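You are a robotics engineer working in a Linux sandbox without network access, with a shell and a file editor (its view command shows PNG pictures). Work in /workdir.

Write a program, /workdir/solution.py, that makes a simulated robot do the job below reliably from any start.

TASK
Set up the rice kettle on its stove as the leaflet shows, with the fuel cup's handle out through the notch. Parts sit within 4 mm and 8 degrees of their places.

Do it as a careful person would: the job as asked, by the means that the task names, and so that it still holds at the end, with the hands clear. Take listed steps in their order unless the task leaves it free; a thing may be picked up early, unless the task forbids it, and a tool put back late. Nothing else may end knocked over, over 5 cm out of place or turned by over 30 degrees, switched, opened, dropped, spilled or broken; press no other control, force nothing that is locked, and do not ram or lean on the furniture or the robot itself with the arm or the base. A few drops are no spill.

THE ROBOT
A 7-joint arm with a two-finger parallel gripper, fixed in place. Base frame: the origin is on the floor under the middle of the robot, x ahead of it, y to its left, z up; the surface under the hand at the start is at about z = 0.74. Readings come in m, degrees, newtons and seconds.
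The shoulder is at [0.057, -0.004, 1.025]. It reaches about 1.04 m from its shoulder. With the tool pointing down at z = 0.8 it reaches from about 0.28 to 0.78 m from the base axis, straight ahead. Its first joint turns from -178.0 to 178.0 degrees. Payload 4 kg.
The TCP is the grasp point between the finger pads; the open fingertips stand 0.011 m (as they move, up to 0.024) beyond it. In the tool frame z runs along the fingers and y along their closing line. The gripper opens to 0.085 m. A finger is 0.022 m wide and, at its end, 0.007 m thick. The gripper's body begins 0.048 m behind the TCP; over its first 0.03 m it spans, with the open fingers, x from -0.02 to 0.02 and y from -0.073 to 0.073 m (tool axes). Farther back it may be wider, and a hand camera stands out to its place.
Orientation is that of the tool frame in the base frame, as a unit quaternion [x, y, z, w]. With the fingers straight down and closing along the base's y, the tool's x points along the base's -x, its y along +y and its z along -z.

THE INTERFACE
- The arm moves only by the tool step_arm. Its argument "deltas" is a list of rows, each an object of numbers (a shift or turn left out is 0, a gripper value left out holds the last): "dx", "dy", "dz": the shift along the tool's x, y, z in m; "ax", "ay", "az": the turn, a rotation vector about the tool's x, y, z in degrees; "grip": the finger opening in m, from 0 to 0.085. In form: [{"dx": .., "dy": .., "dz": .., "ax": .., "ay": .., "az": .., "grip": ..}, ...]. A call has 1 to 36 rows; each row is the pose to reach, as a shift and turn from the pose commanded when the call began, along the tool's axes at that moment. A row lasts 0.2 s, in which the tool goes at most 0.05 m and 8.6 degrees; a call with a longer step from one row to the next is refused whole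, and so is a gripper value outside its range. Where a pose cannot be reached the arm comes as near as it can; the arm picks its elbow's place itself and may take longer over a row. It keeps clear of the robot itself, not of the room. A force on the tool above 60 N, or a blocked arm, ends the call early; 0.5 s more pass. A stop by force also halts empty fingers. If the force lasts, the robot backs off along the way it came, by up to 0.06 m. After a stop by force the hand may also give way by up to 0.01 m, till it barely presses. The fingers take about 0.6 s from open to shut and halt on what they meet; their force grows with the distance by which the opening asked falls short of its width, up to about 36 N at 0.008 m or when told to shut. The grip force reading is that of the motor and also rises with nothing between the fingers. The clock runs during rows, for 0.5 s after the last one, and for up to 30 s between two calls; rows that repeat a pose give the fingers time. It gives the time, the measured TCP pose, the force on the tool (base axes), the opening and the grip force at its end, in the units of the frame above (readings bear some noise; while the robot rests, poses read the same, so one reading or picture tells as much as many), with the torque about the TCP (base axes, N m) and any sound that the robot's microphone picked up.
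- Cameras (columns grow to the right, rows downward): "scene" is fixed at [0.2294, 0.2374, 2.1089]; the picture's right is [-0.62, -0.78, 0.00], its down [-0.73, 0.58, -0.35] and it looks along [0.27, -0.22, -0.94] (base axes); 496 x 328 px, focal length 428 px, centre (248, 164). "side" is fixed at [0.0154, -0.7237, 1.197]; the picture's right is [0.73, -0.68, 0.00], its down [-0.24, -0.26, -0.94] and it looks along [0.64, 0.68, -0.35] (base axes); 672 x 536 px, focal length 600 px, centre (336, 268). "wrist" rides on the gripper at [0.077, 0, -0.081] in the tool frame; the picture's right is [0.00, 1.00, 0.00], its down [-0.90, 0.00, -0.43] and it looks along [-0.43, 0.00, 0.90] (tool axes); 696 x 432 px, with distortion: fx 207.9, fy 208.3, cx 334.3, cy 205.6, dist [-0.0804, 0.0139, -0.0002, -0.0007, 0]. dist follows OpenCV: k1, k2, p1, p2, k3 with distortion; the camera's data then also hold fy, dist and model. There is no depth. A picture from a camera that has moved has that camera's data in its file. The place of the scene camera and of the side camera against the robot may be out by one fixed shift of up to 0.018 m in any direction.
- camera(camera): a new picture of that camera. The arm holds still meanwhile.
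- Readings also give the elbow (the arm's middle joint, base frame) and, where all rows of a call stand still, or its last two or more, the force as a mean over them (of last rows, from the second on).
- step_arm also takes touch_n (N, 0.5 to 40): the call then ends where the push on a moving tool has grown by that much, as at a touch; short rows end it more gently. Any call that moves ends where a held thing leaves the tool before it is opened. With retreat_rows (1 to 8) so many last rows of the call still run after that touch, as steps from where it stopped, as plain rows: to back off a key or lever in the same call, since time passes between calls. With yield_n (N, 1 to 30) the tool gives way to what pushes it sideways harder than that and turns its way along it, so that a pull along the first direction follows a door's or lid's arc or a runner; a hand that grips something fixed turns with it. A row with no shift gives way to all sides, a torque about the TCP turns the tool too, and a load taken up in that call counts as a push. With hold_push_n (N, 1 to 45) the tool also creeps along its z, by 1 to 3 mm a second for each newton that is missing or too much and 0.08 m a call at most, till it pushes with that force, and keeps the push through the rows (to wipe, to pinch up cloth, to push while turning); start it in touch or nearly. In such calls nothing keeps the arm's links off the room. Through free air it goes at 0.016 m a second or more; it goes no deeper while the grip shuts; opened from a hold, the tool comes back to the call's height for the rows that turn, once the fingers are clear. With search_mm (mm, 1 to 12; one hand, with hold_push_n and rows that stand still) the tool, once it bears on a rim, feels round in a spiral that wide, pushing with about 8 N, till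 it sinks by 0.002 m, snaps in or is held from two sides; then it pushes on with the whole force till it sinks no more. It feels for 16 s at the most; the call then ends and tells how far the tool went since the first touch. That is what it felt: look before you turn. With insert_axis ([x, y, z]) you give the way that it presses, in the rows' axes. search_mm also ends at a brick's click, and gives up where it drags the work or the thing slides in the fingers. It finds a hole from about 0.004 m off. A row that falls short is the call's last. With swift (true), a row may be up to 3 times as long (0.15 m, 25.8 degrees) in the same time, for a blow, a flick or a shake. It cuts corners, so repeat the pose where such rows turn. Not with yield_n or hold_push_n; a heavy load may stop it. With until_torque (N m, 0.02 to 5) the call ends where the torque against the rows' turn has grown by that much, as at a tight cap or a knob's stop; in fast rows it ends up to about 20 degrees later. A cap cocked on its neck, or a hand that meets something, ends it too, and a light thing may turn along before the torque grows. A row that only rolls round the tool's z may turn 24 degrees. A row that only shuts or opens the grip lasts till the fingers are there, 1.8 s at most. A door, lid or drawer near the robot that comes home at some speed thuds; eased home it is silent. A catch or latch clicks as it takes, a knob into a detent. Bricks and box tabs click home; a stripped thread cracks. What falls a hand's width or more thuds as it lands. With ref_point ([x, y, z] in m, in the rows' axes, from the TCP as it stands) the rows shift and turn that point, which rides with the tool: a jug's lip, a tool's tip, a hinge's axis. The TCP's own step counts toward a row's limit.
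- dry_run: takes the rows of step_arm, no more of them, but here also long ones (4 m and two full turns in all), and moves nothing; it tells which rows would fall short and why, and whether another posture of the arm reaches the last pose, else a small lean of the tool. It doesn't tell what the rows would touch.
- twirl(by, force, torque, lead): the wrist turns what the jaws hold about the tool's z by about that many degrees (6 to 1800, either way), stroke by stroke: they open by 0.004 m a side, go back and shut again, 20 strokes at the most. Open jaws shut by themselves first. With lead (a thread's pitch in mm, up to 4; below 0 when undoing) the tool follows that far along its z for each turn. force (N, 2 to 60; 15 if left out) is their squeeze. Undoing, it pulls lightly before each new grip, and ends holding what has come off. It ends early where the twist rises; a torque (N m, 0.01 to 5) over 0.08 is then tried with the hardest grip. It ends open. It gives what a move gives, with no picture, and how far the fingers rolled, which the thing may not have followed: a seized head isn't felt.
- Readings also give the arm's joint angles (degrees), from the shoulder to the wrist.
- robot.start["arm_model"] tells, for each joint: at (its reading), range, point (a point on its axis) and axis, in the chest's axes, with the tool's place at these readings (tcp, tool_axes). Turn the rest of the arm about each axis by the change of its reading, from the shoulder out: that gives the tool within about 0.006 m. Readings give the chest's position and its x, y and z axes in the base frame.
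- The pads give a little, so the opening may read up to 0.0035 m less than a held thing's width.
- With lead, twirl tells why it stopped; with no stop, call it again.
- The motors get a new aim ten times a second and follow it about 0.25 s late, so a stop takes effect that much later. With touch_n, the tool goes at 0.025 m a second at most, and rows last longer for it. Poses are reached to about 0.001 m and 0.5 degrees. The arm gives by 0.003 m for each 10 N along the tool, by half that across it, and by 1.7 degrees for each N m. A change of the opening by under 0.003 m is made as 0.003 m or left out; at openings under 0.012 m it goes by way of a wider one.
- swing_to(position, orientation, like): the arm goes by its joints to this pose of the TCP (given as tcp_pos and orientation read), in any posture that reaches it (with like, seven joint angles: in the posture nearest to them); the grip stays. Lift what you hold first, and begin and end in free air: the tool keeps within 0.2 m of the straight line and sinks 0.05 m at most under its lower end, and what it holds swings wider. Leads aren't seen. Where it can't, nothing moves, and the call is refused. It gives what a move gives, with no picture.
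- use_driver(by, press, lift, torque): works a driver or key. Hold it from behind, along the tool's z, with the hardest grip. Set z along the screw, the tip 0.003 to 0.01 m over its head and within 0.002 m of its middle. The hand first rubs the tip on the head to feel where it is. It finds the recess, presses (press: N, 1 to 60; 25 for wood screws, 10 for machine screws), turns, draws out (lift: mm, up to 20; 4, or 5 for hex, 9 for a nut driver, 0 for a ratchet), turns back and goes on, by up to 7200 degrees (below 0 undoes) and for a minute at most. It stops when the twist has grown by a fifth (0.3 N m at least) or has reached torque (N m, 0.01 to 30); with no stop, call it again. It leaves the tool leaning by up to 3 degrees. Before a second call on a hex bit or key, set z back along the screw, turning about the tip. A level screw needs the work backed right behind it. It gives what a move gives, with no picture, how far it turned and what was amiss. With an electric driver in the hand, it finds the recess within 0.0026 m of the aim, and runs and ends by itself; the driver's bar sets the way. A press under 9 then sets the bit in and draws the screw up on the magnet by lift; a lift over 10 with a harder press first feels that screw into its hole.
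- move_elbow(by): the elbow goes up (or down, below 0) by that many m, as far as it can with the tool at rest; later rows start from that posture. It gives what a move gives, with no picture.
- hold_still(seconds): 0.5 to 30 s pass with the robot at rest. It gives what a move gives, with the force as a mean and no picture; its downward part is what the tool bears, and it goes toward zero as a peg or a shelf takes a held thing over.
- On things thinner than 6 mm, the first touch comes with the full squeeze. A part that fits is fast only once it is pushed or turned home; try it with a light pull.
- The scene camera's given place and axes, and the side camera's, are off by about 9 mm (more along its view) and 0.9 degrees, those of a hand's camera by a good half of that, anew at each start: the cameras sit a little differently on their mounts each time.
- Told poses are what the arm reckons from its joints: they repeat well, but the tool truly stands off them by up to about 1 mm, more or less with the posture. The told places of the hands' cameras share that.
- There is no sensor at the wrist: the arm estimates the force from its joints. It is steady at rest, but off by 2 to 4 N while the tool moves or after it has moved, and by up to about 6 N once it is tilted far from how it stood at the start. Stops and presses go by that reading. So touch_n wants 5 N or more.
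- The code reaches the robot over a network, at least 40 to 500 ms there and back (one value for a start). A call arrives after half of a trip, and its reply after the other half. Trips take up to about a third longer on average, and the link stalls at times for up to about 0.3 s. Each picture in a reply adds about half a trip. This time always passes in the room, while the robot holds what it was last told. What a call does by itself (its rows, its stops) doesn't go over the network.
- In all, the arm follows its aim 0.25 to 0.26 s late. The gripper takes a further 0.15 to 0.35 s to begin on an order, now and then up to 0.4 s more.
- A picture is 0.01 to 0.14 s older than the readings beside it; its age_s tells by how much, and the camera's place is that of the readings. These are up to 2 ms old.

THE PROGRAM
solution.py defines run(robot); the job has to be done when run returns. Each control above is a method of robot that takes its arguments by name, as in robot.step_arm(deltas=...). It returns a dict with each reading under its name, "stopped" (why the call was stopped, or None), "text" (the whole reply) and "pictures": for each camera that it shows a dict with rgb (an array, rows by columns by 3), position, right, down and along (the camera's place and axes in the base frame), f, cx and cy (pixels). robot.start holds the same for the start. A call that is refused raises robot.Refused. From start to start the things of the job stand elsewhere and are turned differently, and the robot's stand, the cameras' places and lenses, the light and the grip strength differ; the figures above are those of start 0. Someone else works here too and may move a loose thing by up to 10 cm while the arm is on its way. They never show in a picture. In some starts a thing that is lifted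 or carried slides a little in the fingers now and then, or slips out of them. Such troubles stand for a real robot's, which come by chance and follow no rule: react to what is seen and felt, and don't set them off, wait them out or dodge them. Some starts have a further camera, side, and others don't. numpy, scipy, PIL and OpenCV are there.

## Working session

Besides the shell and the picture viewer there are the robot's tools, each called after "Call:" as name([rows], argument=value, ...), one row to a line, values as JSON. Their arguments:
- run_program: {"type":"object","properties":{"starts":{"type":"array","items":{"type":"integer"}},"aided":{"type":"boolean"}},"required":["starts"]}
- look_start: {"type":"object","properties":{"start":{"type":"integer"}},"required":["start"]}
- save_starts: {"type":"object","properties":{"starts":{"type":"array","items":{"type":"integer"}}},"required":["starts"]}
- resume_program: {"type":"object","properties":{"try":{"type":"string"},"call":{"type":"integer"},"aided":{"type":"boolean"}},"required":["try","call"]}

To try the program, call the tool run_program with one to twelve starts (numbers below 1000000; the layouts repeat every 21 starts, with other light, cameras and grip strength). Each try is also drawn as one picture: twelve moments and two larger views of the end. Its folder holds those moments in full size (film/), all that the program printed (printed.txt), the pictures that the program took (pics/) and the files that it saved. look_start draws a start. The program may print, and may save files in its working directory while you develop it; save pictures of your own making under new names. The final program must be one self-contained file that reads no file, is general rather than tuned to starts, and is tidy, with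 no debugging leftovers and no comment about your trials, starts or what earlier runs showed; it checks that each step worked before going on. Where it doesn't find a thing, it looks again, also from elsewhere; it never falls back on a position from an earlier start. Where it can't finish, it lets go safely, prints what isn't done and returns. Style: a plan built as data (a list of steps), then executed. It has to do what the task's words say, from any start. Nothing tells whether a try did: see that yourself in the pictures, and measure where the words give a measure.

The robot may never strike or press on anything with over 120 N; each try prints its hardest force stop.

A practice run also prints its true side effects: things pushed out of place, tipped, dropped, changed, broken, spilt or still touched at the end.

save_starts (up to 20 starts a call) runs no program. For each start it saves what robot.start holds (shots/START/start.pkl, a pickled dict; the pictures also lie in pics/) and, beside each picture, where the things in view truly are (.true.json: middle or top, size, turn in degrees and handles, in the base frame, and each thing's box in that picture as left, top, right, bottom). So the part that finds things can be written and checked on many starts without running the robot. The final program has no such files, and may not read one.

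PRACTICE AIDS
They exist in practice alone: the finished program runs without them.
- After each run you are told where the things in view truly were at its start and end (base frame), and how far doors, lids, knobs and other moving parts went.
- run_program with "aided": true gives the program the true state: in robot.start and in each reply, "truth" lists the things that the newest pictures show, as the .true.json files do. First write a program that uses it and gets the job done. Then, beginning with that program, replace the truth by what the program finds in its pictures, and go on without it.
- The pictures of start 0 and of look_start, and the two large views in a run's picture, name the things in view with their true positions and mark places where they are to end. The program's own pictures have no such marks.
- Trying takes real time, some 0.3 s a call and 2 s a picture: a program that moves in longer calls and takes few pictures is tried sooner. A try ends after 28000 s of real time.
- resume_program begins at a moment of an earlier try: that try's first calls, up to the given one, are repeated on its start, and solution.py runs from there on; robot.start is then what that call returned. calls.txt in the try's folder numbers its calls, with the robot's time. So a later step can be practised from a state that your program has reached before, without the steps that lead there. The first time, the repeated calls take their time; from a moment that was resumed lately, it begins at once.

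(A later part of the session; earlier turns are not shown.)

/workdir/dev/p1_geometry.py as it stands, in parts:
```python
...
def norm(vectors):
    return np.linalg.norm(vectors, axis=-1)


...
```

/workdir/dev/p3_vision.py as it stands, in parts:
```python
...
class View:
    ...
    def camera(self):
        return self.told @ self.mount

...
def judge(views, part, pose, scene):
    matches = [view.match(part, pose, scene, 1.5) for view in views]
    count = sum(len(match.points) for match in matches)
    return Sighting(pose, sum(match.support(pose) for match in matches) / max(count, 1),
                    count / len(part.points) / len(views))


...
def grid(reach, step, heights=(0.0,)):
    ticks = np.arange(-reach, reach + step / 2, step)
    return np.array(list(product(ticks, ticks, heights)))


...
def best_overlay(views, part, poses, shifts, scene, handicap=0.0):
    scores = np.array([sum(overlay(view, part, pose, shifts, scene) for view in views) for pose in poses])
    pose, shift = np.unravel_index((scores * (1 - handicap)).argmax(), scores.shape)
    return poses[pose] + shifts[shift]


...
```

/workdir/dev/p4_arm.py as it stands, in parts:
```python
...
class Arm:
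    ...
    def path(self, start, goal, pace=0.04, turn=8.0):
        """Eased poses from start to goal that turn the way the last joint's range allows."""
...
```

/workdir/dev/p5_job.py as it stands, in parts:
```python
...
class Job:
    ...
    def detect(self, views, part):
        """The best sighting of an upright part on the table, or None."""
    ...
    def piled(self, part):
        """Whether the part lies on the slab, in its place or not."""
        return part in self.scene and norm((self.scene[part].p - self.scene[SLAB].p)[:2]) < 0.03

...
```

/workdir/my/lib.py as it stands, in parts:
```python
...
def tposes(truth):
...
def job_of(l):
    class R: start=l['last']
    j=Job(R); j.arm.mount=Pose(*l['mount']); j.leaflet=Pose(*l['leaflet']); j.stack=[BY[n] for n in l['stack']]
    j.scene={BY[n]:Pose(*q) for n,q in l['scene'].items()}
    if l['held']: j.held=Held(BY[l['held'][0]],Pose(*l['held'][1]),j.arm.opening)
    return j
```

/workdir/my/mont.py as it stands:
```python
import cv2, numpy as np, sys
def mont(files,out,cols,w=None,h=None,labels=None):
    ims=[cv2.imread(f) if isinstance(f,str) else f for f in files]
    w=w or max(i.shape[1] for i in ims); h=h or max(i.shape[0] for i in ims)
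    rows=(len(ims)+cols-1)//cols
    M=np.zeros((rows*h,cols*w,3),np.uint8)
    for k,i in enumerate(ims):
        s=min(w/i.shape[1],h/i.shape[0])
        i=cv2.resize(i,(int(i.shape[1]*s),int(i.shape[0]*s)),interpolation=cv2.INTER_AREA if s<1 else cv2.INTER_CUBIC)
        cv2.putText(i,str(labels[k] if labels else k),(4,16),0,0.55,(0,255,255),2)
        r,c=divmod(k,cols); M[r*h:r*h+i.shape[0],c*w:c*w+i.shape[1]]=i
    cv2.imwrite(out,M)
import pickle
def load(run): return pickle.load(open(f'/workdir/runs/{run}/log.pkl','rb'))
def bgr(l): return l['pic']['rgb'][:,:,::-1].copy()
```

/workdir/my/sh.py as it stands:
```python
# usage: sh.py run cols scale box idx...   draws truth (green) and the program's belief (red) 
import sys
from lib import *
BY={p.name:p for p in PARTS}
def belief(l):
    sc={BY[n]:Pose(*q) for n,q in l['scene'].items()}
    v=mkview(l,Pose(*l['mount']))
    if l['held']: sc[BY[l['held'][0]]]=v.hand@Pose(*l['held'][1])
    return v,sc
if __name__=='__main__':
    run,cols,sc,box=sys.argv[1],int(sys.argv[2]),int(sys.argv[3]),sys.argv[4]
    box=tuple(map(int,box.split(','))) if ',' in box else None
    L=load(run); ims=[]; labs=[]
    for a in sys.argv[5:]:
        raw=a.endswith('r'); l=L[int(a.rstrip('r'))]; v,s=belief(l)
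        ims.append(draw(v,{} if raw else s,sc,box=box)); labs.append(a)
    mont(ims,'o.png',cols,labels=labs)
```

```bash
cd /workdir/my; cat > e6.py <<'E'
import sys,time,os
from lib import *
from sh import belief
rows=[]
for d in sorted(sum((glob.glob(f'/workdir/runs/{p}*') for p in sys.argv[1:]),[])):
    run=os.path.basename(d); L=load(run)
    for i,l in enumerate(L):
        if not l['stack'] or 'survey' in l['tag']: continue
        j=job_of(l); v,scene=belief(l); T=tposes(l['truth'])
        for part,pose in j.scene.items():
            if j.piled(part) or (l['tag'].startswith('recover:'+part.name)): continue
            seen=judge([v],part,best_overlay([v],part,[pose],grid(0.004,0.001),scene),scene)
            err=norm((T[part].p-pose.p)[:2]) if part in T else -1
            if seen.shown>0.2:
                dist=norm(pose.p-v.camera.p); rows.append((seen.quality,seen.shown,dist,err))
                if (seen.quality<0.3 and seen.shown>0.3 and dist<0.45) or err>0.012:
                    f=j.detect([v],part)
                    print(run,i,l['tag'][:28],part.name,f'q{seen.quality:.2f} s{seen.shown:.2f} d{dist:.2f} err{err*1e3:.0f}',f and (f'found q{f.quality:.2f} moved {norm(f.pose.p-pose.p)*1e3:.0f}',part in T and round(norm((f.pose.p-T[part].p)[:2])*1e3)))
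R=np.array(rows); ok=R[(R[:,3]>=0)&(R[:,3]<0.012)]
for a,b in ((0,.25),(.25,.35),(.35,.45),(.45,1)):
    m=ok[(ok[:,2]>a)&(ok[:,2]<=b)]; print(a,b,len(m),np.percentile(m[:,0],[0,1,5,50]).round(2))
E
time python3 e6.py 039_start4 039_start36 039_start53 015_start2 | cut -c1-150 | tail -90
```

```text
015_start21 37 advance:ring/locate ring q0.14 s0.71 d0.18 err24 ('found q0.75 moved 23', 0)
015_start23 12 advance:stove/seat fuel block q0.28 s0.35 d0.21 err0 ('found q0.36 moved 3', 3)
015_start23 17 advance:fuel cup/locate fuel cup q0.08 s0.75 d0.20 err81 ('found q0.79 moved 82', 1)
015_start26 24 advance:fuel block/locate fuel block q0.02 s0.67 d0.22 err81 ('found q0.70 moved 80', 1)
015_start28 34 advance:ring/locate ring q0.05 s0.71 d0.20 err53 ('found q0.70 moved 52', 2)
015_start29 67 advance:lid/locate lid q0.09 s0.64 d0.20 err74 ('found q0.68 moved 73', 0)
039_start40 17 advance:fuel cup/locate fuel cup q0.06 s0.71 d0.20 err63 ('found q0.81 moved 63', 1)
039_start44 27 advance:fuel block/locate fuel block q0.07 s0.54 d0.20 err61 ('found q0.68 moved 62', 1)
039_start45 27 recover:fuel block/trace kettle q0.06 s0.84 d0.25 err98 ('found q0.77 moved 98', 1)
039_start45 28 recover:fuel block/trace kettle q0.06 s0.71 d0.26 err98 ('found q0.77 moved 98', 1)
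039_start45 29 recover:fuel block/trace kettle q0.03 s0.37 d0.34 err98 ('found q0.63 moved 99', 1)
039_start45 30 recover:fuel block/trace kettle q0.11 s0.25 d0.33 err98 ('found q0.67 moved 99', 1)
039_start45 31 recover:fuel block/trace kettle q0.07 s0.42 d0.29 err98 ('found q0.72 moved 98', 1)
039_start45 32 recover:fuel block/trace kettle q0.06 s0.71 d0.27 err98 ('found q0.73 moved 98', 1)
039_start45 33 advance:fuel block/locate kettle q0.08 s0.41 d0.28 err98 ('found q0.71 moved 98', 0)
039_start45 34 advance:fuel block/pick kettle q0.05 s0.61 d0.25 err98 ('found q0.73 moved 99', 1)
039_start45 35 advance:fuel block/pick kettle q0.06 s0.37 d0.21 err98 ('found q0.75 moved 99', 1)
039_start45 36 recover:fuel block/trace kettle q0.07 s0.35 d0.32 err98 ('found q0.69 moved 98', 1)
039_start45 37 recover:fuel block/trace kettle q0.06 s0.52 d0.28 err98 ('found q0.72 moved 98', 1)
039_start45 38 recover:fuel block/trace kettle q0.03 s0.70 d0.27 err98 ('found q0.71 moved 98', 1)
039_start45 39 advance:fuel block/locate kettle q0.06 s0.36 d0.29 err98 ('found q0.69 moved 98', 1)
039_start45 42 advance:fuel block/seat kettle q0.05 s0.68 d0.21 err98 None
039_start45 44 inspect kettle q0.06 s0.86 d0.32 err98 ('found q0.66 moved 98', 2)
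039_start45 45 inspect kettle q0.06 s0.86 d0.37 err98 ('found q0.58 moved 98', 2)
039_start45 51 inspect kettle q0.07 s0.87 d0.44 err98 ('found q0.55 moved 99', 2)
039_start45 52 inspect kettle q0.05 s0.86 d0.38 err98 ('found q0.59 moved 99', 2)
039_start45 53 advance:kettle/locate kettle q0.06 s1.00 d0.26 err98 None
0 0.25 369 [0.28 0.43 0.51 0.66]
0.25 0.35 454 [0.33 0.39 0.47 0.63]
0.35 0.45 362 [0.29 0.39 0.46 0.61]
0.45 1 181 [0.08 0.18 0.42 0.58]
real	0m51.641s
user	0m50.362s
sys	0m0.672s
```

```bash
cd /workdir/dev; wc -l p*.py dbg.py; cat build.sh; cat p1_geometry.py p2_parts.py
```

```text
  164 p1_geometry.py
  112 p2_parts.py
  390 p3_vision.py
  262 p4_arm.py
  597 p5_job.py
   96 dbg.py
 1621 total
#!/bin/bash
cd /workdir/dev
if [ "$1" = final ]; then cat p[1-9]_*.py > ../solution.py; else cat p[1-9]_*.py dbg.py $1 > ../solution.py; fi
python3 -c "import ast;ast.parse(open('../solution.py').read())"; wc -l ../solution.py
"""Sets up the rice kettle set in the leaflet's order: stove, fuel cup, fuel, ring, kettle, steamer, lid.

The parts are found by fitting their known shapes to the hand camera's pictures.  Each is measured
before it is gripped, again in the hand just over its seat, and once more after it is let go.
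Lengths are in metres and angles in degrees.
"""
from collections import Counter
from contextlib import suppress
from dataclasses import dataclass
from functools import lru_cache
from itertools import product, takewhile

import cv2
import numpy as np
from scipy.spatial.transform import Rotation

TABLE_Z = 0.74
UP = np.array([0.0, 0.0, 1.0])


# ------------------------------------------------------------------------------------------ geometry

def rot(vector):
    return Rotation.from_rotvec(vector, degrees=True).as_matrix()


def rotvec(matrix):
    return Rotation.from_matrix(matrix).as_rotvec(degrees=True)


def heading(yaw):
    return np.array([np.cos(np.radians(yaw)), np.sin(np.radians(yaw)), 0.0])


def bearing(vector):
    return np.degrees(np.arctan2(vector[1], vector[0]))


def wrap(angle, period=360.0):
    return (angle + period / 2) % period - period / 2


def norm(vectors):
    return np.linalg.norm(vectors, axis=-1)


class Pose:
    """A frame: rotation matrix R and origin p.  Calling it carries points out of the frame."""

    def __init__(self, p=(0.0, 0.0, 0.0), R=np.eye(3)):
        self.p, self.R = np.array(p, float), R

    @classmethod
    def upright(cls, p, yaw=0.0):
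        return cls(p, rot(yaw * UP))

    @classmethod
    def of_step(cls, step):
        return cls(step[:3], rot(step[3:]))

    def __call__(self, points):
        return np.asarray(points) @ self.R.T + self.p

    def __matmul__(self, other):
        R = self.R @ other.R
        return Pose(self(other.p), 1.5 * R - 0.5 * R @ R.T @ R)  # keeps R orthonormal over long chains

    def __add__(self, shift):
        return Pose(self.p + shift, self.R)

    @property
    def inverse(self):
        return Pose(-self.p @ self.R, self.R.T)

    @property
    def yaw(self):
        return bearing((self.R[0, 0] + self.R[1, 1], self.R[1, 0] - self.R[0, 1]))

    @property
    def tilt(self):
        return np.degrees(np.arccos(np.clip(self.R[2, 2], -1, 1)))


def slab_span(start, way, low, high):
    """The stretch of the parameter over which start + t * way lies between low and high."""
    way = np.where(np.abs(way) < 1e-9, 1e-9, way)
    first, second = (low - start) / way, (high - start) / way
    return np.minimum(first, second), np.maximum(first, second)


@dataclass
class Tube:
    """A solid round the z axis; a disc where the bore is 0."""
    bore: float
    radius: float
    foot: float
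    top: float

    def blocks(self, points, eye, pad):
        way = eye - points
        enter, leave = slab_span(points[:, 2], way[:, 2], self.foot - pad, self.top + pad)
        enter, leave = np.maximum(enter, 0), np.minimum(leave, 1)
        flat, along = points[:, :2], way[:, :2]
        closest = np.clip(-(flat * along).sum(1) / ((along ** 2).sum(1) + 1e-12), enter, leave)
        near, first, last = (norm(flat + t[:, None] * along) for t in (closest, enter, leave))
        return (enter < leave) & (near < self.radius + pad) & (np.maximum(first, last) > self.bore - pad)

    def distance(self, points):
        r, z = norm(points[:, :2]), points[:, 2]
        across = np.maximum(r - self.radius, self.bore - r) if self.bore else r - self.radius
        gaps = np.c_[across, np.maximum(z - self.top, self.foot - z)]
        return norm(np.maximum(gaps, 0)) + np.minimum(gaps.max(1), 0)

    def skin(self, spacing):
        levels = np.linspace(self.foot, self.top, 2 + int((self.top - self.foot) / spacing))
        return np.vstack([circle(self.radius, z, spacing=spacing)[:, :3] for z in levels])


class Box:
    """A solid given by its extents along x, y and z."""

    def __init__(self, x, y, z):
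        self.low, self.high = np.sort([x, y, z]).T

    def blocks(self, points, eye, pad):
        enter, leave = slab_span(points, eye - points, self.low - pad, self.high + pad)
        return np.maximum(enter.max(1), 0) < np.minimum(leave.min(1), 1)

    def distance(self, points):
        gaps = np.maximum(self.low - points, points - self.high)
        return norm(np.maximum(gaps, 0)) + np.minimum(gaps.max(1), 0)

    def skin(self, spacing):
        axes = [np.linspace(a, b, 2 + int((b - a) / spacing)) for a, b in zip(self.low, self.high)]
        points = np.stack(np.meshgrid(*axes), -1).reshape(-1, 3)
        return points[self.distance(points) > -1e-6]


def circle(radius, z, gap=0.0, spacing=0.003):
    """Edge points and their tangents round the z axis, leaving out `gap` degrees to either side of x."""
    count = max(12, int(2 * np.pi * radius / spacing))
    angles = (np.arange(count) + 0.5) * 2 * np.pi / count - np.pi
    angles = angles[np.abs(angles) > np.radians(gap)]
    c, s = np.cos(angles), np.sin(angles)
    return np.c_[radius * c, radius * s, z + 0 * c, -s, c, 0 * c]


def line(start, end, spacing=0.003):
    """Edge points and their tangents along a straight edge."""
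    start, way = np.array(start), np.subtract(end, start)
    count = max(3, int(norm(way) / spacing))
    points = start + np.linspace(0, 1, count + 2)[1:-1, None] * way
    return np.c_[points, np.tile(way / norm(way), (count, 1))]


def outline(x, y, z):
    corners = [(x[0], y[0], z), (x[1], y[0], z), (x[1], y[1], z), (x[0], y[1], z)]
    return np.vstack([line(corners[i - 1], corners[i]) for i in range(4)])


def mirrored(edge):
    return np.vstack([edge, edge * [1, -1, 1, 1, -1, 1]])


# ------------------------------------------------------------------------------------------ the parts
# A part's frame stands at the middle of its foot, with x toward the front of the finished set.

@dataclass(eq=False, repr=False)
class Part:
    name: str
    solids: list
    rims: list           # (radius, height) of the round edges that show from above
    edges: list          # further edges
    faces: list          # (colour, inner radius, outer radius, height) of what shows from above
    period: float = 0.0  # the turn after which it looks the same; 0 for a round part
    gap: float = 0.0     # half the angle over which the rims are broken at the front
    blanks: tuple = ()   # lines along which no edge shows

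    def __post_init__(self):
        rims = [circle(radius, z, self.gap, min(0.003, radius / 6)) for radius, z in self.rims]
        self.points, self.tangents = np.hsplit(np.vstack(rims + self.edges), 2)
        self.traces = np.vstack(rims + self.edges + list(self.blanks))
        self.skin = np.vstack([solid.skin(0.012) for solid in self.solids])
        self.height = self.skin[:, 2].max()
        self.radius = max(solid.radius for solid in self.solids if isinstance(solid, Tube))

    def distance(self, points):
        return np.min([solid.distance(points) for solid in self.solids], axis=0)


SLAB = Part(
    "slab", [Tube(0, 0.078, 0, 0.012), Tube(0.0595, 0.078, 0.012, 0.019)],
    rims=[(0.0777, 0.019), (0.0594, 0.019)], edges=[circle(0.0777, 0.002)],
    faces=[("slate", 0, 0.074, 0.019)])
STOVE = Part(
    "stove", [Tube(0, 0.058, 0, 0.008), Tube(0.05, 0.058, 0.008, 0.08)],
    rims=[(0.0578, 0.08), (0.0502, 0.08)],
    edges=[circle(0.058, 0.002), mirrored(line((0.049, 0.0097, 0.08), (0.057, 0.0109, 0.08), spacing=0.0007)),
           mirrored(line((0.049, 0.0097, 0.02), (0.049, 0.0097, 0.08))),
           mirrored(line((0.057, 0.0109, 0.02), (0.057, 0.0109, 0.08)))],
    faces=[("clay", 0.052, 0.056, 0.08)], period=360, gap=13,
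    blanks=[line((x, -0.007, 0.08), (x, 0.007, 0.08), spacing=0.0007) for x in (0.05, 0.0576)])
CUP = Part(
    "fuel cup", [Tube(0, 0.024, 0, 0.008), Tube(0.0205, 0.024, 0.008, 0.023),
                 Box((0.024, 0.061), (-0.005, 0.005), (0.014, 0.02)),
                 Box((0.061, 0.094), (-0.007, 0.007), (0.013, 0.027))],
    rims=[(0.024, 0.0225)],
    edges=[circle(0.0237, 0.002, gap=15), mirrored(line((0.026, 0.005, 0.019), (0.06, 0.005, 0.019))),
           outline((0.061, 0.094), (-0.007, 0.007), 0.0252),
           line((0.094, -0.004, 0.0252), (0.094, 0.004, 0.0252), spacing=0.001)],
    faces=[("iron", 0, 0.021, 0.023)], period=360, gap=15)
FUEL = Part(
    "fuel block", [Tube(0, 0.018, 0, 0.03)],
    rims=[(0.0174, 0.0298)], edges=[circle(0.018, 0.0115), circle(0.018, 0.001)],
    faces=[("blue", 0, 0.015, 0.03)])
RING = Part(
    "ring", [Tube(0.045, 0.049, 0, 0.008), Tube(0.045, 0.061, 0.008, 0.018)],
    rims=[(0.0609, 0.018), (0.0462, 0.018)], edges=[circle(0.0607, 0.0085), circle(0.045, 0)],
    faces=[("iron", 0.048, 0.058, 0.018)])
KETTLE = Part(
    "kettle", [Tube(0, 0.03, 0, 0.005), Tube(0.03, 0.04, 0.005, 0.03), Tube(0.04, 0.058, 0.03, 0.033),
               Tube(0.043, 0.046, 0.033, 0.072)],
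    rims=[(0.046, 0.072), (0.0428, 0.072), (0.0583, 0.0327)], edges=[],
    faces=[("steel", 0, 0.044, 0.072), ("steel", 0.047, 0.055, 0.033)])
STEAMER = Part(
    "steamer", [Tube(0, 0.041, 0, 0.003), Tube(0, 0.003, 0.003, 0.016), Tube(0, 0.008, 0.016, 0.03)],
    rims=[(0.0411, 0.003), (0.0077, 0.029)], edges=[],
    faces=[("polished", 0.016, 0.038, 0.003), ("wood", 0, 0.005, 0.027)])
LID = Part(
    "lid", [Tube(0, 0.041, 0, 0.006), Tube(0, 0.053, 0.006, 0.018),
            Box((0.012, 0.024), (-0.047, 0.047), (0.018, 0.042)),
            Box((-0.024, -0.012), (-0.047, 0.047), (0.018, 0.042))],
    rims=[(0.053, 0.0185)],
    edges=[circle(0.053, 0.006), outline((0.012, 0.024), (-0.047, 0.047), 0.0402),
           outline((-0.024, -0.012), (-0.047, 0.047), 0.0402)],
    faces=[("wood", 0, 0.049, 0.025)], period=180)
FUEL_MIDDLE = 0.015 * UP
PARTS = [SLAB, FUEL, LID, RING, CUP, KETTLE, STOVE, STEAMER]

# Mean and spread of log(red / green), log(blue / green) and log(green), all relative to the table top.
COLOURS = {
    "table": ((0.0, -0.01, 0.0), (0.06, 0.08, 0.6)),
    "paper": ((-0.12, 0.32, 0.1), (0.08, 0.1, 0.35)),
    "slate": ((-0.13, 0.32, -0.65), (0.09, 0.11, 0.45)),
    "clay": ((-0.05, 0.11, 0.1), (0.07, 0.11, 0.5)),
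    "iron": ((-0.07, 0.2, -1.7), (0.14, 0.24, 0.6)),
    "blue": ((-0.7, 0.54, -0.1), (0.3, 0.25, 0.8)),
    "steel": ((-0.07, 0.2, -0.9), (0.1, 0.16, 0.7)),
    "polished": ((-0.04, 0.15, -0.3), (0.1, 0.16, 0.8)),
    "wood": ((0.2, -0.12, -0.65), (0.1, 0.13, 0.6)),
}


# ------------------------------------------------------------------------------------------ the hand

def fingertip(opening):
    """How far the fingertips stand beyond the TCP; they swing forward as the jaws shut."""
    return np.sqrt(0.057 ** 2 - (opening / 2 - 0.0055) ** 2) - 0.0328


def finger_boxes(opening):
    half, tip = opening / 2, fingertip(opening)
    boxes = [Box((-0.02, 0.02), (-0.04, 0.04), (-0.08, -0.048))]
    for side in (1, -1):
        boxes += [Box((-0.011, 0.011), (side * half, side * (half + 0.007)), (tip - 0.006, tip)),
                  Box((-0.011, 0.011), (side * half, side * (half + 0.014)), (tip - 0.043, tip - 0.006)),
                  Box((-0.018, 0.018), (side * half, side * (half + 0.036)), (tip - 0.058, tip - 0.043)),
                  Box((-0.02, 0.02), (side * min(half, 0.025), side * (0.063 + 0.3 * half)), (-0.09, tip - 0.058))]
    return boxes


WRIST_BOXES = [Box((-0.053, 0.04), (-0.04, 0.04), (-0.13, -0.078)),
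               Box((0.04, 0.1), (-0.018, 0.018), (-0.115, -0.07)),
               Box((-0.046, 0.083), (-0.047, 0.047), (-0.2, -0.128))]
```

```bash
cd /workdir/dev; cat p3_vision.py
```

```text
# ------------------------------------------------------------------------------------------ vision

CELL = 0.0025
TABLE_GRID = np.stack(np.meshgrid(np.arange(0.2, 1.02, CELL), np.arange(-0.7, 0.78, CELL), [0.0], indexing="ij"), -1)[:, :, 0]

# How far a pose may be from its guess: shifts along and turns about x, y and z.
AT_REST = np.array([0.01, 0.01, 0.0001, 0.05, 0.05, 10.0])
UNMOVED = np.array([0.003, 0.003, 0.0001, 0.05, 0.05, 1.0])
UNSETTLED = np.array([0.004, 0.004, 0.003, 2.5, 2.5, 4.0])
FALLEN = np.array([0.004, 0.004, 0.004, 6.0, 6.0, 6.0])
IN_HAND = np.array([0.002, 0.001, 0.002, 1.5, 2.0, 2.0])
MOUNT = np.array([0.005, 0.005, 0.005, 0.6, 0.6, 0.6])


class View:
    """A picture of the hand camera.  `mount` is the camera's true frame in its told frame."""

    def __init__(self, picture, hand, opening, mount):
        u, _, vt = np.linalg.svd(np.c_[picture["right"], picture["down"], picture["along"]])
        self.told, self.hand, self.mount = Pose(picture["position"], u @ vt), hand, mount
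        self.focal = np.array([picture["f"], picture.get("fy", picture["f"])])
        self.centre = np.array([picture["cx"], picture["cy"]])
        self.distortion = picture.get("dist", np.zeros(5))
        self.rgb = cv2.GaussianBlur(np.asarray(picture["rgb"], np.float32), (0, 0), 0.7)
        self.free = self._free_of_fingers(opening)
        self.tints = self._tints()
        self.blue = cv2.erode(np.clip((-self.tints[..., 0] - 0.15) / 0.2, 0, 1), np.ones((3, 3))) * self.free
        gx, gy = (cv2.Sobel(self.rgb, cv2.CV_32F, *order, scale=1 / 8) for order in ((1, 0), (0, 1)))
        level = cv2.blur(self.rgb.mean(2), (5, 5))[..., None] + 60
        self.slopes = np.dstack([(gx * gx).sum(2), (gx * gy).sum(2), (gy * gy).sum(2)]) / level ** 2

    @property
    def camera(self):
        return self.told @ self.mount

    def project(self, points):
        local = self.camera.inverse(points)
        depth = np.maximum(local[..., 2], 1e-3)
        x, y = local[..., 0] / depth, local[..., 1] / depth
        k1, k2, p1, p2, k3 = self.distortion
        r2 = x * x + y * y
        gain = 1 + r2 * (k1 + r2 * (k2 + r2 * k3))
        bent = np.stack([x * gain + 2 * p1 * x * y + p2 * (r2 + 2 * x * x),
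                         y * gain + 2 * p2 * x * y + p1 * (r2 + 2 * y * y)], -1)
        return np.clip(bent * self.focal + self.centre, -5000, 5000)

    def _free_of_fingers(self, opening):
        free = np.zeros(self.rgb.shape[:2], np.uint8)
        free[2:-2, 2:-2] = 1
        for box in finger_boxes(opening):
            pixels = self.project(self.hand(box.skin(0.03)))
            cv2.fillConvexPoly(free, cv2.convexHull(pixels.round().astype(np.int32)), 0)
        return cv2.erode(free, np.ones((9, 9), np.uint8)).astype(np.float32)

    def _tints(self):
        red, green, blue = np.moveaxis(np.log(self.rgb + 8), -1, 0)
        tints = np.dstack([red - green, blue - green, green])
        table = (TABLE_GRID[::5, ::5] + TABLE_Z * UP).reshape(-1, 3)
        table = table[(table[:, 0] < 0.8) & (np.abs(table[:, 1]) < 0.55)]
        samples = self.sample(tints, self.project(table[self.sees(table, {})]))
        return tints - np.median(samples[samples[:, 1] <= np.percentile(samples[:, 1], 80)], axis=0)

    @staticmethod
    def sample(image, pixels):
        flat = pixels.astype(np.float32).reshape(-1, 2)
        rows = np.pad(flat, ((0, 256 - len(flat) % 256), (0, 0))).reshape(-1, 256, 2)
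        values = cv2.remap(image, rows, None, cv2.INTER_LINEAR).reshape(-1, *image.shape[2:])
        return values[:len(flat)].reshape(pixels.shape[:-1] + image.shape[2:])

    def likeness(self, colour, pixels):
        mean, spread = COLOURS[colour]
        return np.exp(-0.5 * (((self.sample(self.tints, pixels) - mean) / spread) ** 2).sum(-1))

    def sees(self, points, scene, own=None):
        """Which points are in the picture, and hidden neither by the fingers nor by a part of the scene."""
        seen = self.sample(self.free, self.project(points)) > 0.99
        for part, pose in scene.items():
            local, eye = pose.inverse(points), pose.inverse(self.camera.p)
            for solid in part.solids:
                seen &= ~solid.blocks(local, eye, -0.0008 if part is own else 0.0003)
        return seen

    def normals(self, points, tangents):
        pixels = self.project(points)
        along = self.project(points + 0.001 * tangents) - pixels
        return pixels, along[..., ::-1] * [1, -1] / (norm(along)[..., None] + 1e-9)

    def edginess(self, pixels, normals):
        """From 0 to 1, how clearly the picture has an edge across each normal."""
        xx, xy, yy = np.moveaxis(self.sample(self.slopes, pixels), -1, 0)
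        nx, ny = np.moveaxis(normals, -1, 0)
        across = np.maximum(xx * nx * nx + 2 * xy * nx * ny + yy * ny * ny, 0)
        slope = np.sqrt(across)
        return slope / (slope + 0.015) * (across / (xx + yy + 4e-5)) ** 3

    def match(self, part, pose, scene, reach):
        """Pairs the part's visible edge points with the picture's edges up to `reach` pixels away."""
        points = pose(part.points)
        seen = self.sees(points, {**scene, part: pose}, own=part)
        pixels, normals = self.normals(points[seen], part.tangents[seen] @ pose.R.T)
        offsets = np.arange(-reach - 1, reach + 1.01, 0.25)
        profiles = sum(self.sample(self.rgb, (pixels + side * normals[:, ::-1] * [1, -1])[:, None]
                                   + offsets[:, None] * normals[:, None]) for side in (-1, 0, 1)) / 3
        steps, offsets = norm(profiles[:, 6:] - profiles[:, :-6]), offsets[3:-3]
        before, here, after, offsets = steps[:, :-2], steps[:, 1:-1], steps[:, 2:], offsets[1:-1]
        peaks = here * (here >= before) * (here >= after) * np.exp(-0.5 * (offsets / reach) ** 2)
        best = np.arange(len(pixels)), peaks.argmax(1)
        fine = (before - after)[best] / np.minimum((before - 2 * here + after)[best], -1e-6) / 8
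        found = pixels + (offsets[best[1]] + np.clip(fine, -0.25, 0.25))[:, None] * normals
        weights = (peaks[best] > 0) * self.edginess(found, normals)
        return Match(self, part.points[seen], found, normals, weights)


@dataclass
class Match:
    view: View
    points: np.ndarray
    found: np.ndarray
    normals: np.ndarray
    weights: np.ndarray

    def misses(self, pose):
        return ((self.view.project(pose(self.points)) - self.found) * self.normals).sum(1)

    def support(self, pose):
        return (self.weights * np.exp(-0.5 * self.misses(pose) ** 2)).sum()


def solve(misses, weights, step, spread, tolerance):
    """Robust least squares on pixel misses, for a step that is expected within about `spread` of zero."""
    for _ in range(3):
        errors = misses(step)
        slopes = np.array([misses(step + nudge) - errors for nudge in np.diag(spread / 100)]).T * 100
        weighted = slopes.T * weights / (1 + (errors / tolerance) ** 2) / 4
        step = step - spread * np.linalg.solve(weighted @ slopes + np.eye(len(step)), weighted @ errors + step / spread)
    return step


@dataclass
class Sighting:
    pose: Pose
    quality: float  # from 0 to 1, how well the edges agree with the pictures
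    shown: float    # the share of the part's edges that was in sight

    @property
    def sure(self):
        return self.quality > 0.35 and self.shown > 0.12


def without(scene, *parts):
    return {part: pose for part, pose in scene.items() if part not in parts}


def clearance(points, scene):
    return min((part.distance(pose.inverse(points)).min() for part, pose in scene.items()), default=1.0)


def on_table(part, pose):
    return pose + (TABLE_Z - pose(part.skin)[:, 2].min()) * UP


def judge(views, part, pose, scene):
    matches = [view.match(part, pose, scene, 1.5) for view in views]
    count = sum(len(match.points) for match in matches)
    return Sighting(pose, sum(match.support(pose) for match in matches) / max(count, 1),
                    count / len(part.points) / len(views))


def colour_match(view, part, pose, scene):
    """From 0 to 1, how well the faces of an upright part have their colours."""
    likeness = []
    for colour, inner, outer, z in part.faces:
        points = pose(np.vstack([circle(r, z)[:, :3] for r in np.linspace(inner, outer, 4)]))
        seen = view.sees(points, without(scene, part))
        if seen.sum() > 5:
            likeness.append(view.likeness(colour, view.project(points[seen])).mean())
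    return min(1.0, np.mean(likeness) / 0.4) if likeness else 1.0


def fit_group(views, group, scene, spread, pivot):
    """Settles the edges of a rigid group of parts on the pictures', moving the group in the frame `pivot`."""
    def posed(step):
        motion = pivot @ Pose.of_step(step) @ pivot.inverse
        return {part: motion @ pose for part, pose in group.items()}

    def misses(step):
        poses = posed(step)
        return np.concatenate([match.misses(poses[part]) for part, match in matches])

    step = np.zeros(6)
    for reach in (3, 2, 1.5):
        now = {**scene, **posed(step)}
        matches = [(part, view.match(part, now[part], now, reach)) for part, view in product(group, views)]
        step = solve(misses, np.concatenate([match.weights for _, match in matches]), step, spread, reach / 3)
    return posed(step)


def fit(views, part, guess, scene, spread, pivot=None):
    return judge(views, part, fit_group(views, {part: guess}, scene, spread, pivot or guess)[part], scene)


def grid(reach, step, heights=(0.0,)):
    ticks = np.arange(-reach, reach + step / 2, step)
    return np.array(list(product(ticks, ticks, heights)))


def tilted(pose, pivot, tilts, ways=range(0, 360, 45)):
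    """The pose tilted about a point of its own, by each of the angles in each of the ways."""
    return [pose @ Pose(pivot, rot(tilt * heading(way))) @ Pose(-pivot) for tilt, way in product(tilts, ways)]


def overlay(view, part, pose, shifts, scene):
    """How well the part's edges lie on the picture's and its blanks do not, for each of the shifts."""
    points, tangents = pose(part.traces[:, :3]), part.traces[:, 3:] @ pose.R.T
    seen = view.sees(points, {**scene, part: pose}, own=part)
    pixels, normals = view.normals(points[seen] + shifts[:, None], tangents[seen])
    return (view.edginess(pixels, normals) - 0.25) @ np.where(np.flatnonzero(seen) < len(part.points), 1.0, -1.0)


def best_overlay(views, part, poses, shifts, scene, handicap=0.0):
    scores = np.array([sum(overlay(view, part, pose, shifts, scene) for view in views) for pose in poses])
    pose, shift = np.unravel_index((scores * (1 - handicap)).argmax(), scores.shape)
    return poses[pose] + shifts[shift]


def best_upright(views, part, guess, scene, reach):
    """The best overlay within `reach` of the guess, turned any way about the part's own axis."""
    pose = best_overlay(views, part, [guess], grid(reach, 0.00125), scene)
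    if not part.period:
        return pose
    turns = [pose @ Pose(R=rot(yaw * UP)) for yaw in np.arange(0, part.period, 2.5)]
    return best_overlay(views, part, turns, grid(0.001, 0.001), scene)


def find_near(view, part, guess, scene, reach=0.01):
    return fit([view], part, best_upright([view], part, guess, scene, reach), scene, AT_REST)


def find_in_hand(view, part, expected):
    """Looks for a held part that may have slid or swung between the pads."""
    pads = view.hand @ Pose((0, 0, 0.015))
    first = fit([view], part, expected, {}, IN_HAND, pads)
    swings = np.arange(-15, 16, 1.5) if part is CUP else np.arange(-4, 5, 2)
    slides = np.arange(-0.002, 0.0221, 0.001)
    poses = [pads @ Pose(R=rot((0, swing, 0))) @ pads.inverse @ expected for swing in swings]
    handicap = np.abs(swings)[:, None] / 100 + np.abs(slides) * 8
    slid = best_overlay([view], part, poses, -slides[:, None] * UP, {}, handicap)
    second = fit([view], part, slid, {}, IN_HAND, pads)
    return second if second.quality > first.quality + 0.05 else first


def find_seated(views, part, seated, scene):
    """Looks for a part near its seated pose; it counts as hung up on one side only where that fits clearly better."""
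    level = fit(views, part, best_upright(views, part, seated, scene, 0.00625), scene, AT_REST / 3)
    poses = [pose + np.sin(np.radians(pose.tilt)) * part.radius * UP for pose in tilted(seated, np.zeros(3), (3.5, 7, 11))]
    guesses = [level.pose, best_overlay(views, part, poses, grid(0.006, 0.0015), scene)]
    askew = max((fit(views, part, guess, scene, UNSETTLED) for guess in guesses), key=lambda seen: seen.quality)
    return askew if askew.quality > level.quality + 0.07 else level


def likely_places(view, part, foot, count=4):
    """Where on a level at height `foot` the part's rims and colours show best."""
    ticks = np.arange(-33, 34) * CELL
    across, along = np.meshgrid(ticks, ticks)
    radii, angles = np.hypot(along, across), 2 * np.arctan2(across, along)

    def gather(image, band, factor=1.0):
        return cv2.filter2D(image.astype(np.float32), -1, (band * factor / band.sum()).astype(np.float32))

    rims, colours = [], []
    for radius, z in part.rims:
        pixels = view.project(TABLE_GRID + (foot + z) * UP)
        flat = view.sample(view.rgb, pixels)
        gx, gy = np.gradient(flat / (flat.mean(2, keepdims=True) + 60) ** 0.5, axis=(0, 1))
        cos, sin, size = (gx * gx - gy * gy).sum(2), 2 * (gx * gy).sum(2), np.sqrt((gx * gx + gy * gy).sum(2))
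        gain = view.sample(view.free, pixels) / (size + 0.5) / (size + 1e-6)
        band = np.exp(-0.5 * ((radii - radius) / CELL * 1.5) ** 2)
        rims.append(gather(cos * gain, band, np.cos(angles)) + gather(sin * gain, band, np.sin(angles)))
    for colour, inner, outer, z in part.faces:
        pixels = view.project(TABLE_GRID + (foot + z) * UP)
        likeness = view.likeness(colour, pixels) * view.sample(view.free, pixels)
        colours.append(gather(likeness, (radii >= inner) & (radii <= outer)))
    score = np.maximum(np.mean(rims, axis=0), 0) * np.mean(colours, axis=0)
    peaks = np.argwhere((score == cv2.dilate(score, np.ones((9, 9)))) & (score > 0.04))
    peaks = peaks[np.argsort(-score[tuple(peaks.T)])]
    return [TABLE_GRID[tuple(peak)] + foot * UP for peak in peaks[:count]]


def find_fallen(views, part, around, scene):
    """Sightings of a part that has fallen from `around` and may lie on other parts, level or leaning."""
    places = [place for foot in np.arange(TABLE_Z, around[2] + 0.005, 0.008)
              for place in likely_places(views[1], part, foot, 3) if norm((place - around)[:2]) < 0.13]
    places.sort(key=lambda place: -sum(overlay(view, part, Pose(place), grid(0.002, 0.002), scene) for view in views).max())
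    for place in places[:5]:
        pose, pivot = best_upright(views, part, Pose(place), scene, 0.0025), part.rims[0][1] * UP
        poses = [pose] + tilted(pose, pivot, (6, 12, 18, 24, 30), range(0, 360, 30))
        pose = best_overlay(views, part, poses, grid(0.002, 0.002, (-0.004, 0.0, 0.004)), scene)
        for _ in range(2):
            pose = fit(views, part, pose, scene, FALLEN).pose
        if clearance(pose(part.skin), scene) > -0.004 and pose(part.skin)[:, 2].min() > TABLE_Z - 0.004:
            yield judge(views, part, pose, scene)


def bluest(views, places, scene):
    """The place that shows most blue in the pictures in which it is not hidden, or None."""
    seen = np.array([view.sees(places, scene) for view in views])
    blue = np.array([view.sample(cv2.GaussianBlur(view.blue, (0, 0), 6), view.project(places)) for view in views])
    votes = np.where(seen, blue - 0.25, 0).sum(0)
    return places[votes.argmax()] if votes.max() > 0.3 else None


@lru_cache(maxsize=None)
def blue_skin():
    """Evenly spaced points and their normals on the fuel block, but for its foil band."""
    face = grid(0.018, 0.003)[norm(grid(0.018, 0.003)) < 0.0179]
    side = np.vstack([circle(0.018, z)[:, :3] for z in np.arange(0.0132, 0.03, 0.003)])
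    return np.vstack([face, face + 0.03 * UP, side]), np.vstack([0 * face - UP, 0 * face + UP, side * [1, 1, 0] / 0.018])


def blue_overlay(view, pose, shifts, scene):
    """How much blue the fuel block's blue faces cover, less what else they cover, for each of the shifts."""
    points, normals = pose(blue_skin()[0]), blue_skin()[1] @ pose.R.T
    rays = view.camera.p - points
    sizes = (rays * normals).sum(1) / norm(rays)
    seen = (sizes > 0) & view.sees(points, scene)
    return (2 * view.sample(view.blue, view.project(points[seen] + shifts[:, None])) - 1) @ sizes[seen]


def find_tumbled(views, middle, scene):
    """The pose of the fuel block near `middle`, whichever way up it lies; on the table, if that fits."""
    def scores(pose, shifts=np.zeros((1, 3))):
        return sum(blue_overlay(view, pose, shifts, scene) + 2 * overlay(view, FUEL, pose, shifts, scene) for view in views)

    def ranked(poses, shifts):
        table = np.array([scores(pose, shifts) for pose in poses])
        return [poses[row] + shifts[table[row].argmax()] for row in np.argsort(-table.max(1))]

    start, cube = Pose(middle - FUEL_MIDDLE), grid(2, 1, range(-2, 3))
    ends = tilted(start, FUEL_MIDDLE, (0, 180), [0])
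    poses = ranked(ends + tilted(start, FUEL_MIDDLE, range(30, 180, 30), range(0, 360, 30)), 0.005 * cube)
    poses = ranked(poses[:30], 0.002 * cube)[:6]
    for angle, step in ((15, 0.0015), (8, 0.001), (4, 0.0005)):
        poses = [ranked([pose] + tilted(pose, FUEL_MIDDLE, [angle]), step * cube)[0] for pose in poses]
    loose = fit(views, FUEL, ranked(poses, 0.0005 * cube)[0], scene, FALLEN / 2).pose

    poses = [on_table(FUEL, pose) for pose in ends + tilted(start, FUEL_MIDDLE, [90], range(0, 360, 6))]
    pose = ranked(ranked(poses, grid(0.012, 0.003))[:20], grid(0.003, 0.00075))[0]
    resting = fit(views, FUEL, pose, scene, AT_REST / 3, Pose(pose(FUEL_MIDDLE))).pose
    return resting if clearance(resting(FUEL.skin), scene) > -0.003 and scores(resting) > 0.8 * scores(loose) else loose


def find_leaflet(view):
    """The middle of the leaflet's lower edge, with x pointing to the front, and how clearly it shows."""
    yaws, along = np.arange(150, 210, 0.5), np.linspace(-0.2, 0.2, 21)
    pixels = view.project(TABLE_GRID + TABLE_Z * UP)
    paper, table = (cv2.blur(view.likeness(colour, pixels) * view.sample(view.free, pixels), (3, 3))
                    for colour in ("paper", "table"))
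    edge = np.roll(paper, -2, 0) * np.roll(table, 3, 0)
    middles = TABLE_GRID[:, ::4].reshape(-1, 3)
    middles = middles[(middles[:, 0] > 0.7) & (np.abs(middles[:, 1]) < 0.35)]
    scores = []
    for yaw in yaws:
        cells = (middles[:, None] + along[:, None] * heading(yaw + 90) - TABLE_GRID[0, 0]) / CELL
        scores.append(view.sample(edge.astype(np.float32), cells[..., 1::-1]).mean(1))
    yaw, middle = np.unravel_index(np.argmax(scores), (len(yaws), len(middles)))
    return np.max(scores), Pose.upright(middles[middle] + TABLE_Z * UP, yaws[yaw])


def calibrate(views, mount, slab):
    """Corrects the camera's mount until the slab stands at one place in all the views; returns that place."""
    def apply(step):
        corrected = Pose.of_step(step[:6])
        mount.p, mount.R = corrected.p, corrected.R
        return slab + step[6:]

    def misses(step):
        pose = apply(step)
        return np.concatenate([match.misses(pose) for match in matches])

    step, spread = np.zeros(9), np.r_[MOUNT, 0.01, 0.01, 0.0005]
    starts = [find_near(view, SLAB, slab, {}, 0.02).pose for view in views]
    for reach in (3, 2, 1.5, 1.5):
        matches = [view.match(SLAB, pose, {}, reach) for view, pose in zip(views, starts)]
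        weights = np.concatenate([match.weights for match in matches])
        for tolerance in (10 * reach, reach / 3) if not step.any() else (reach / 3,):
            step = solve(misses, weights, step, spread, tolerance)
        starts = [apply(step)] * len(views)
    return starts[0]
```

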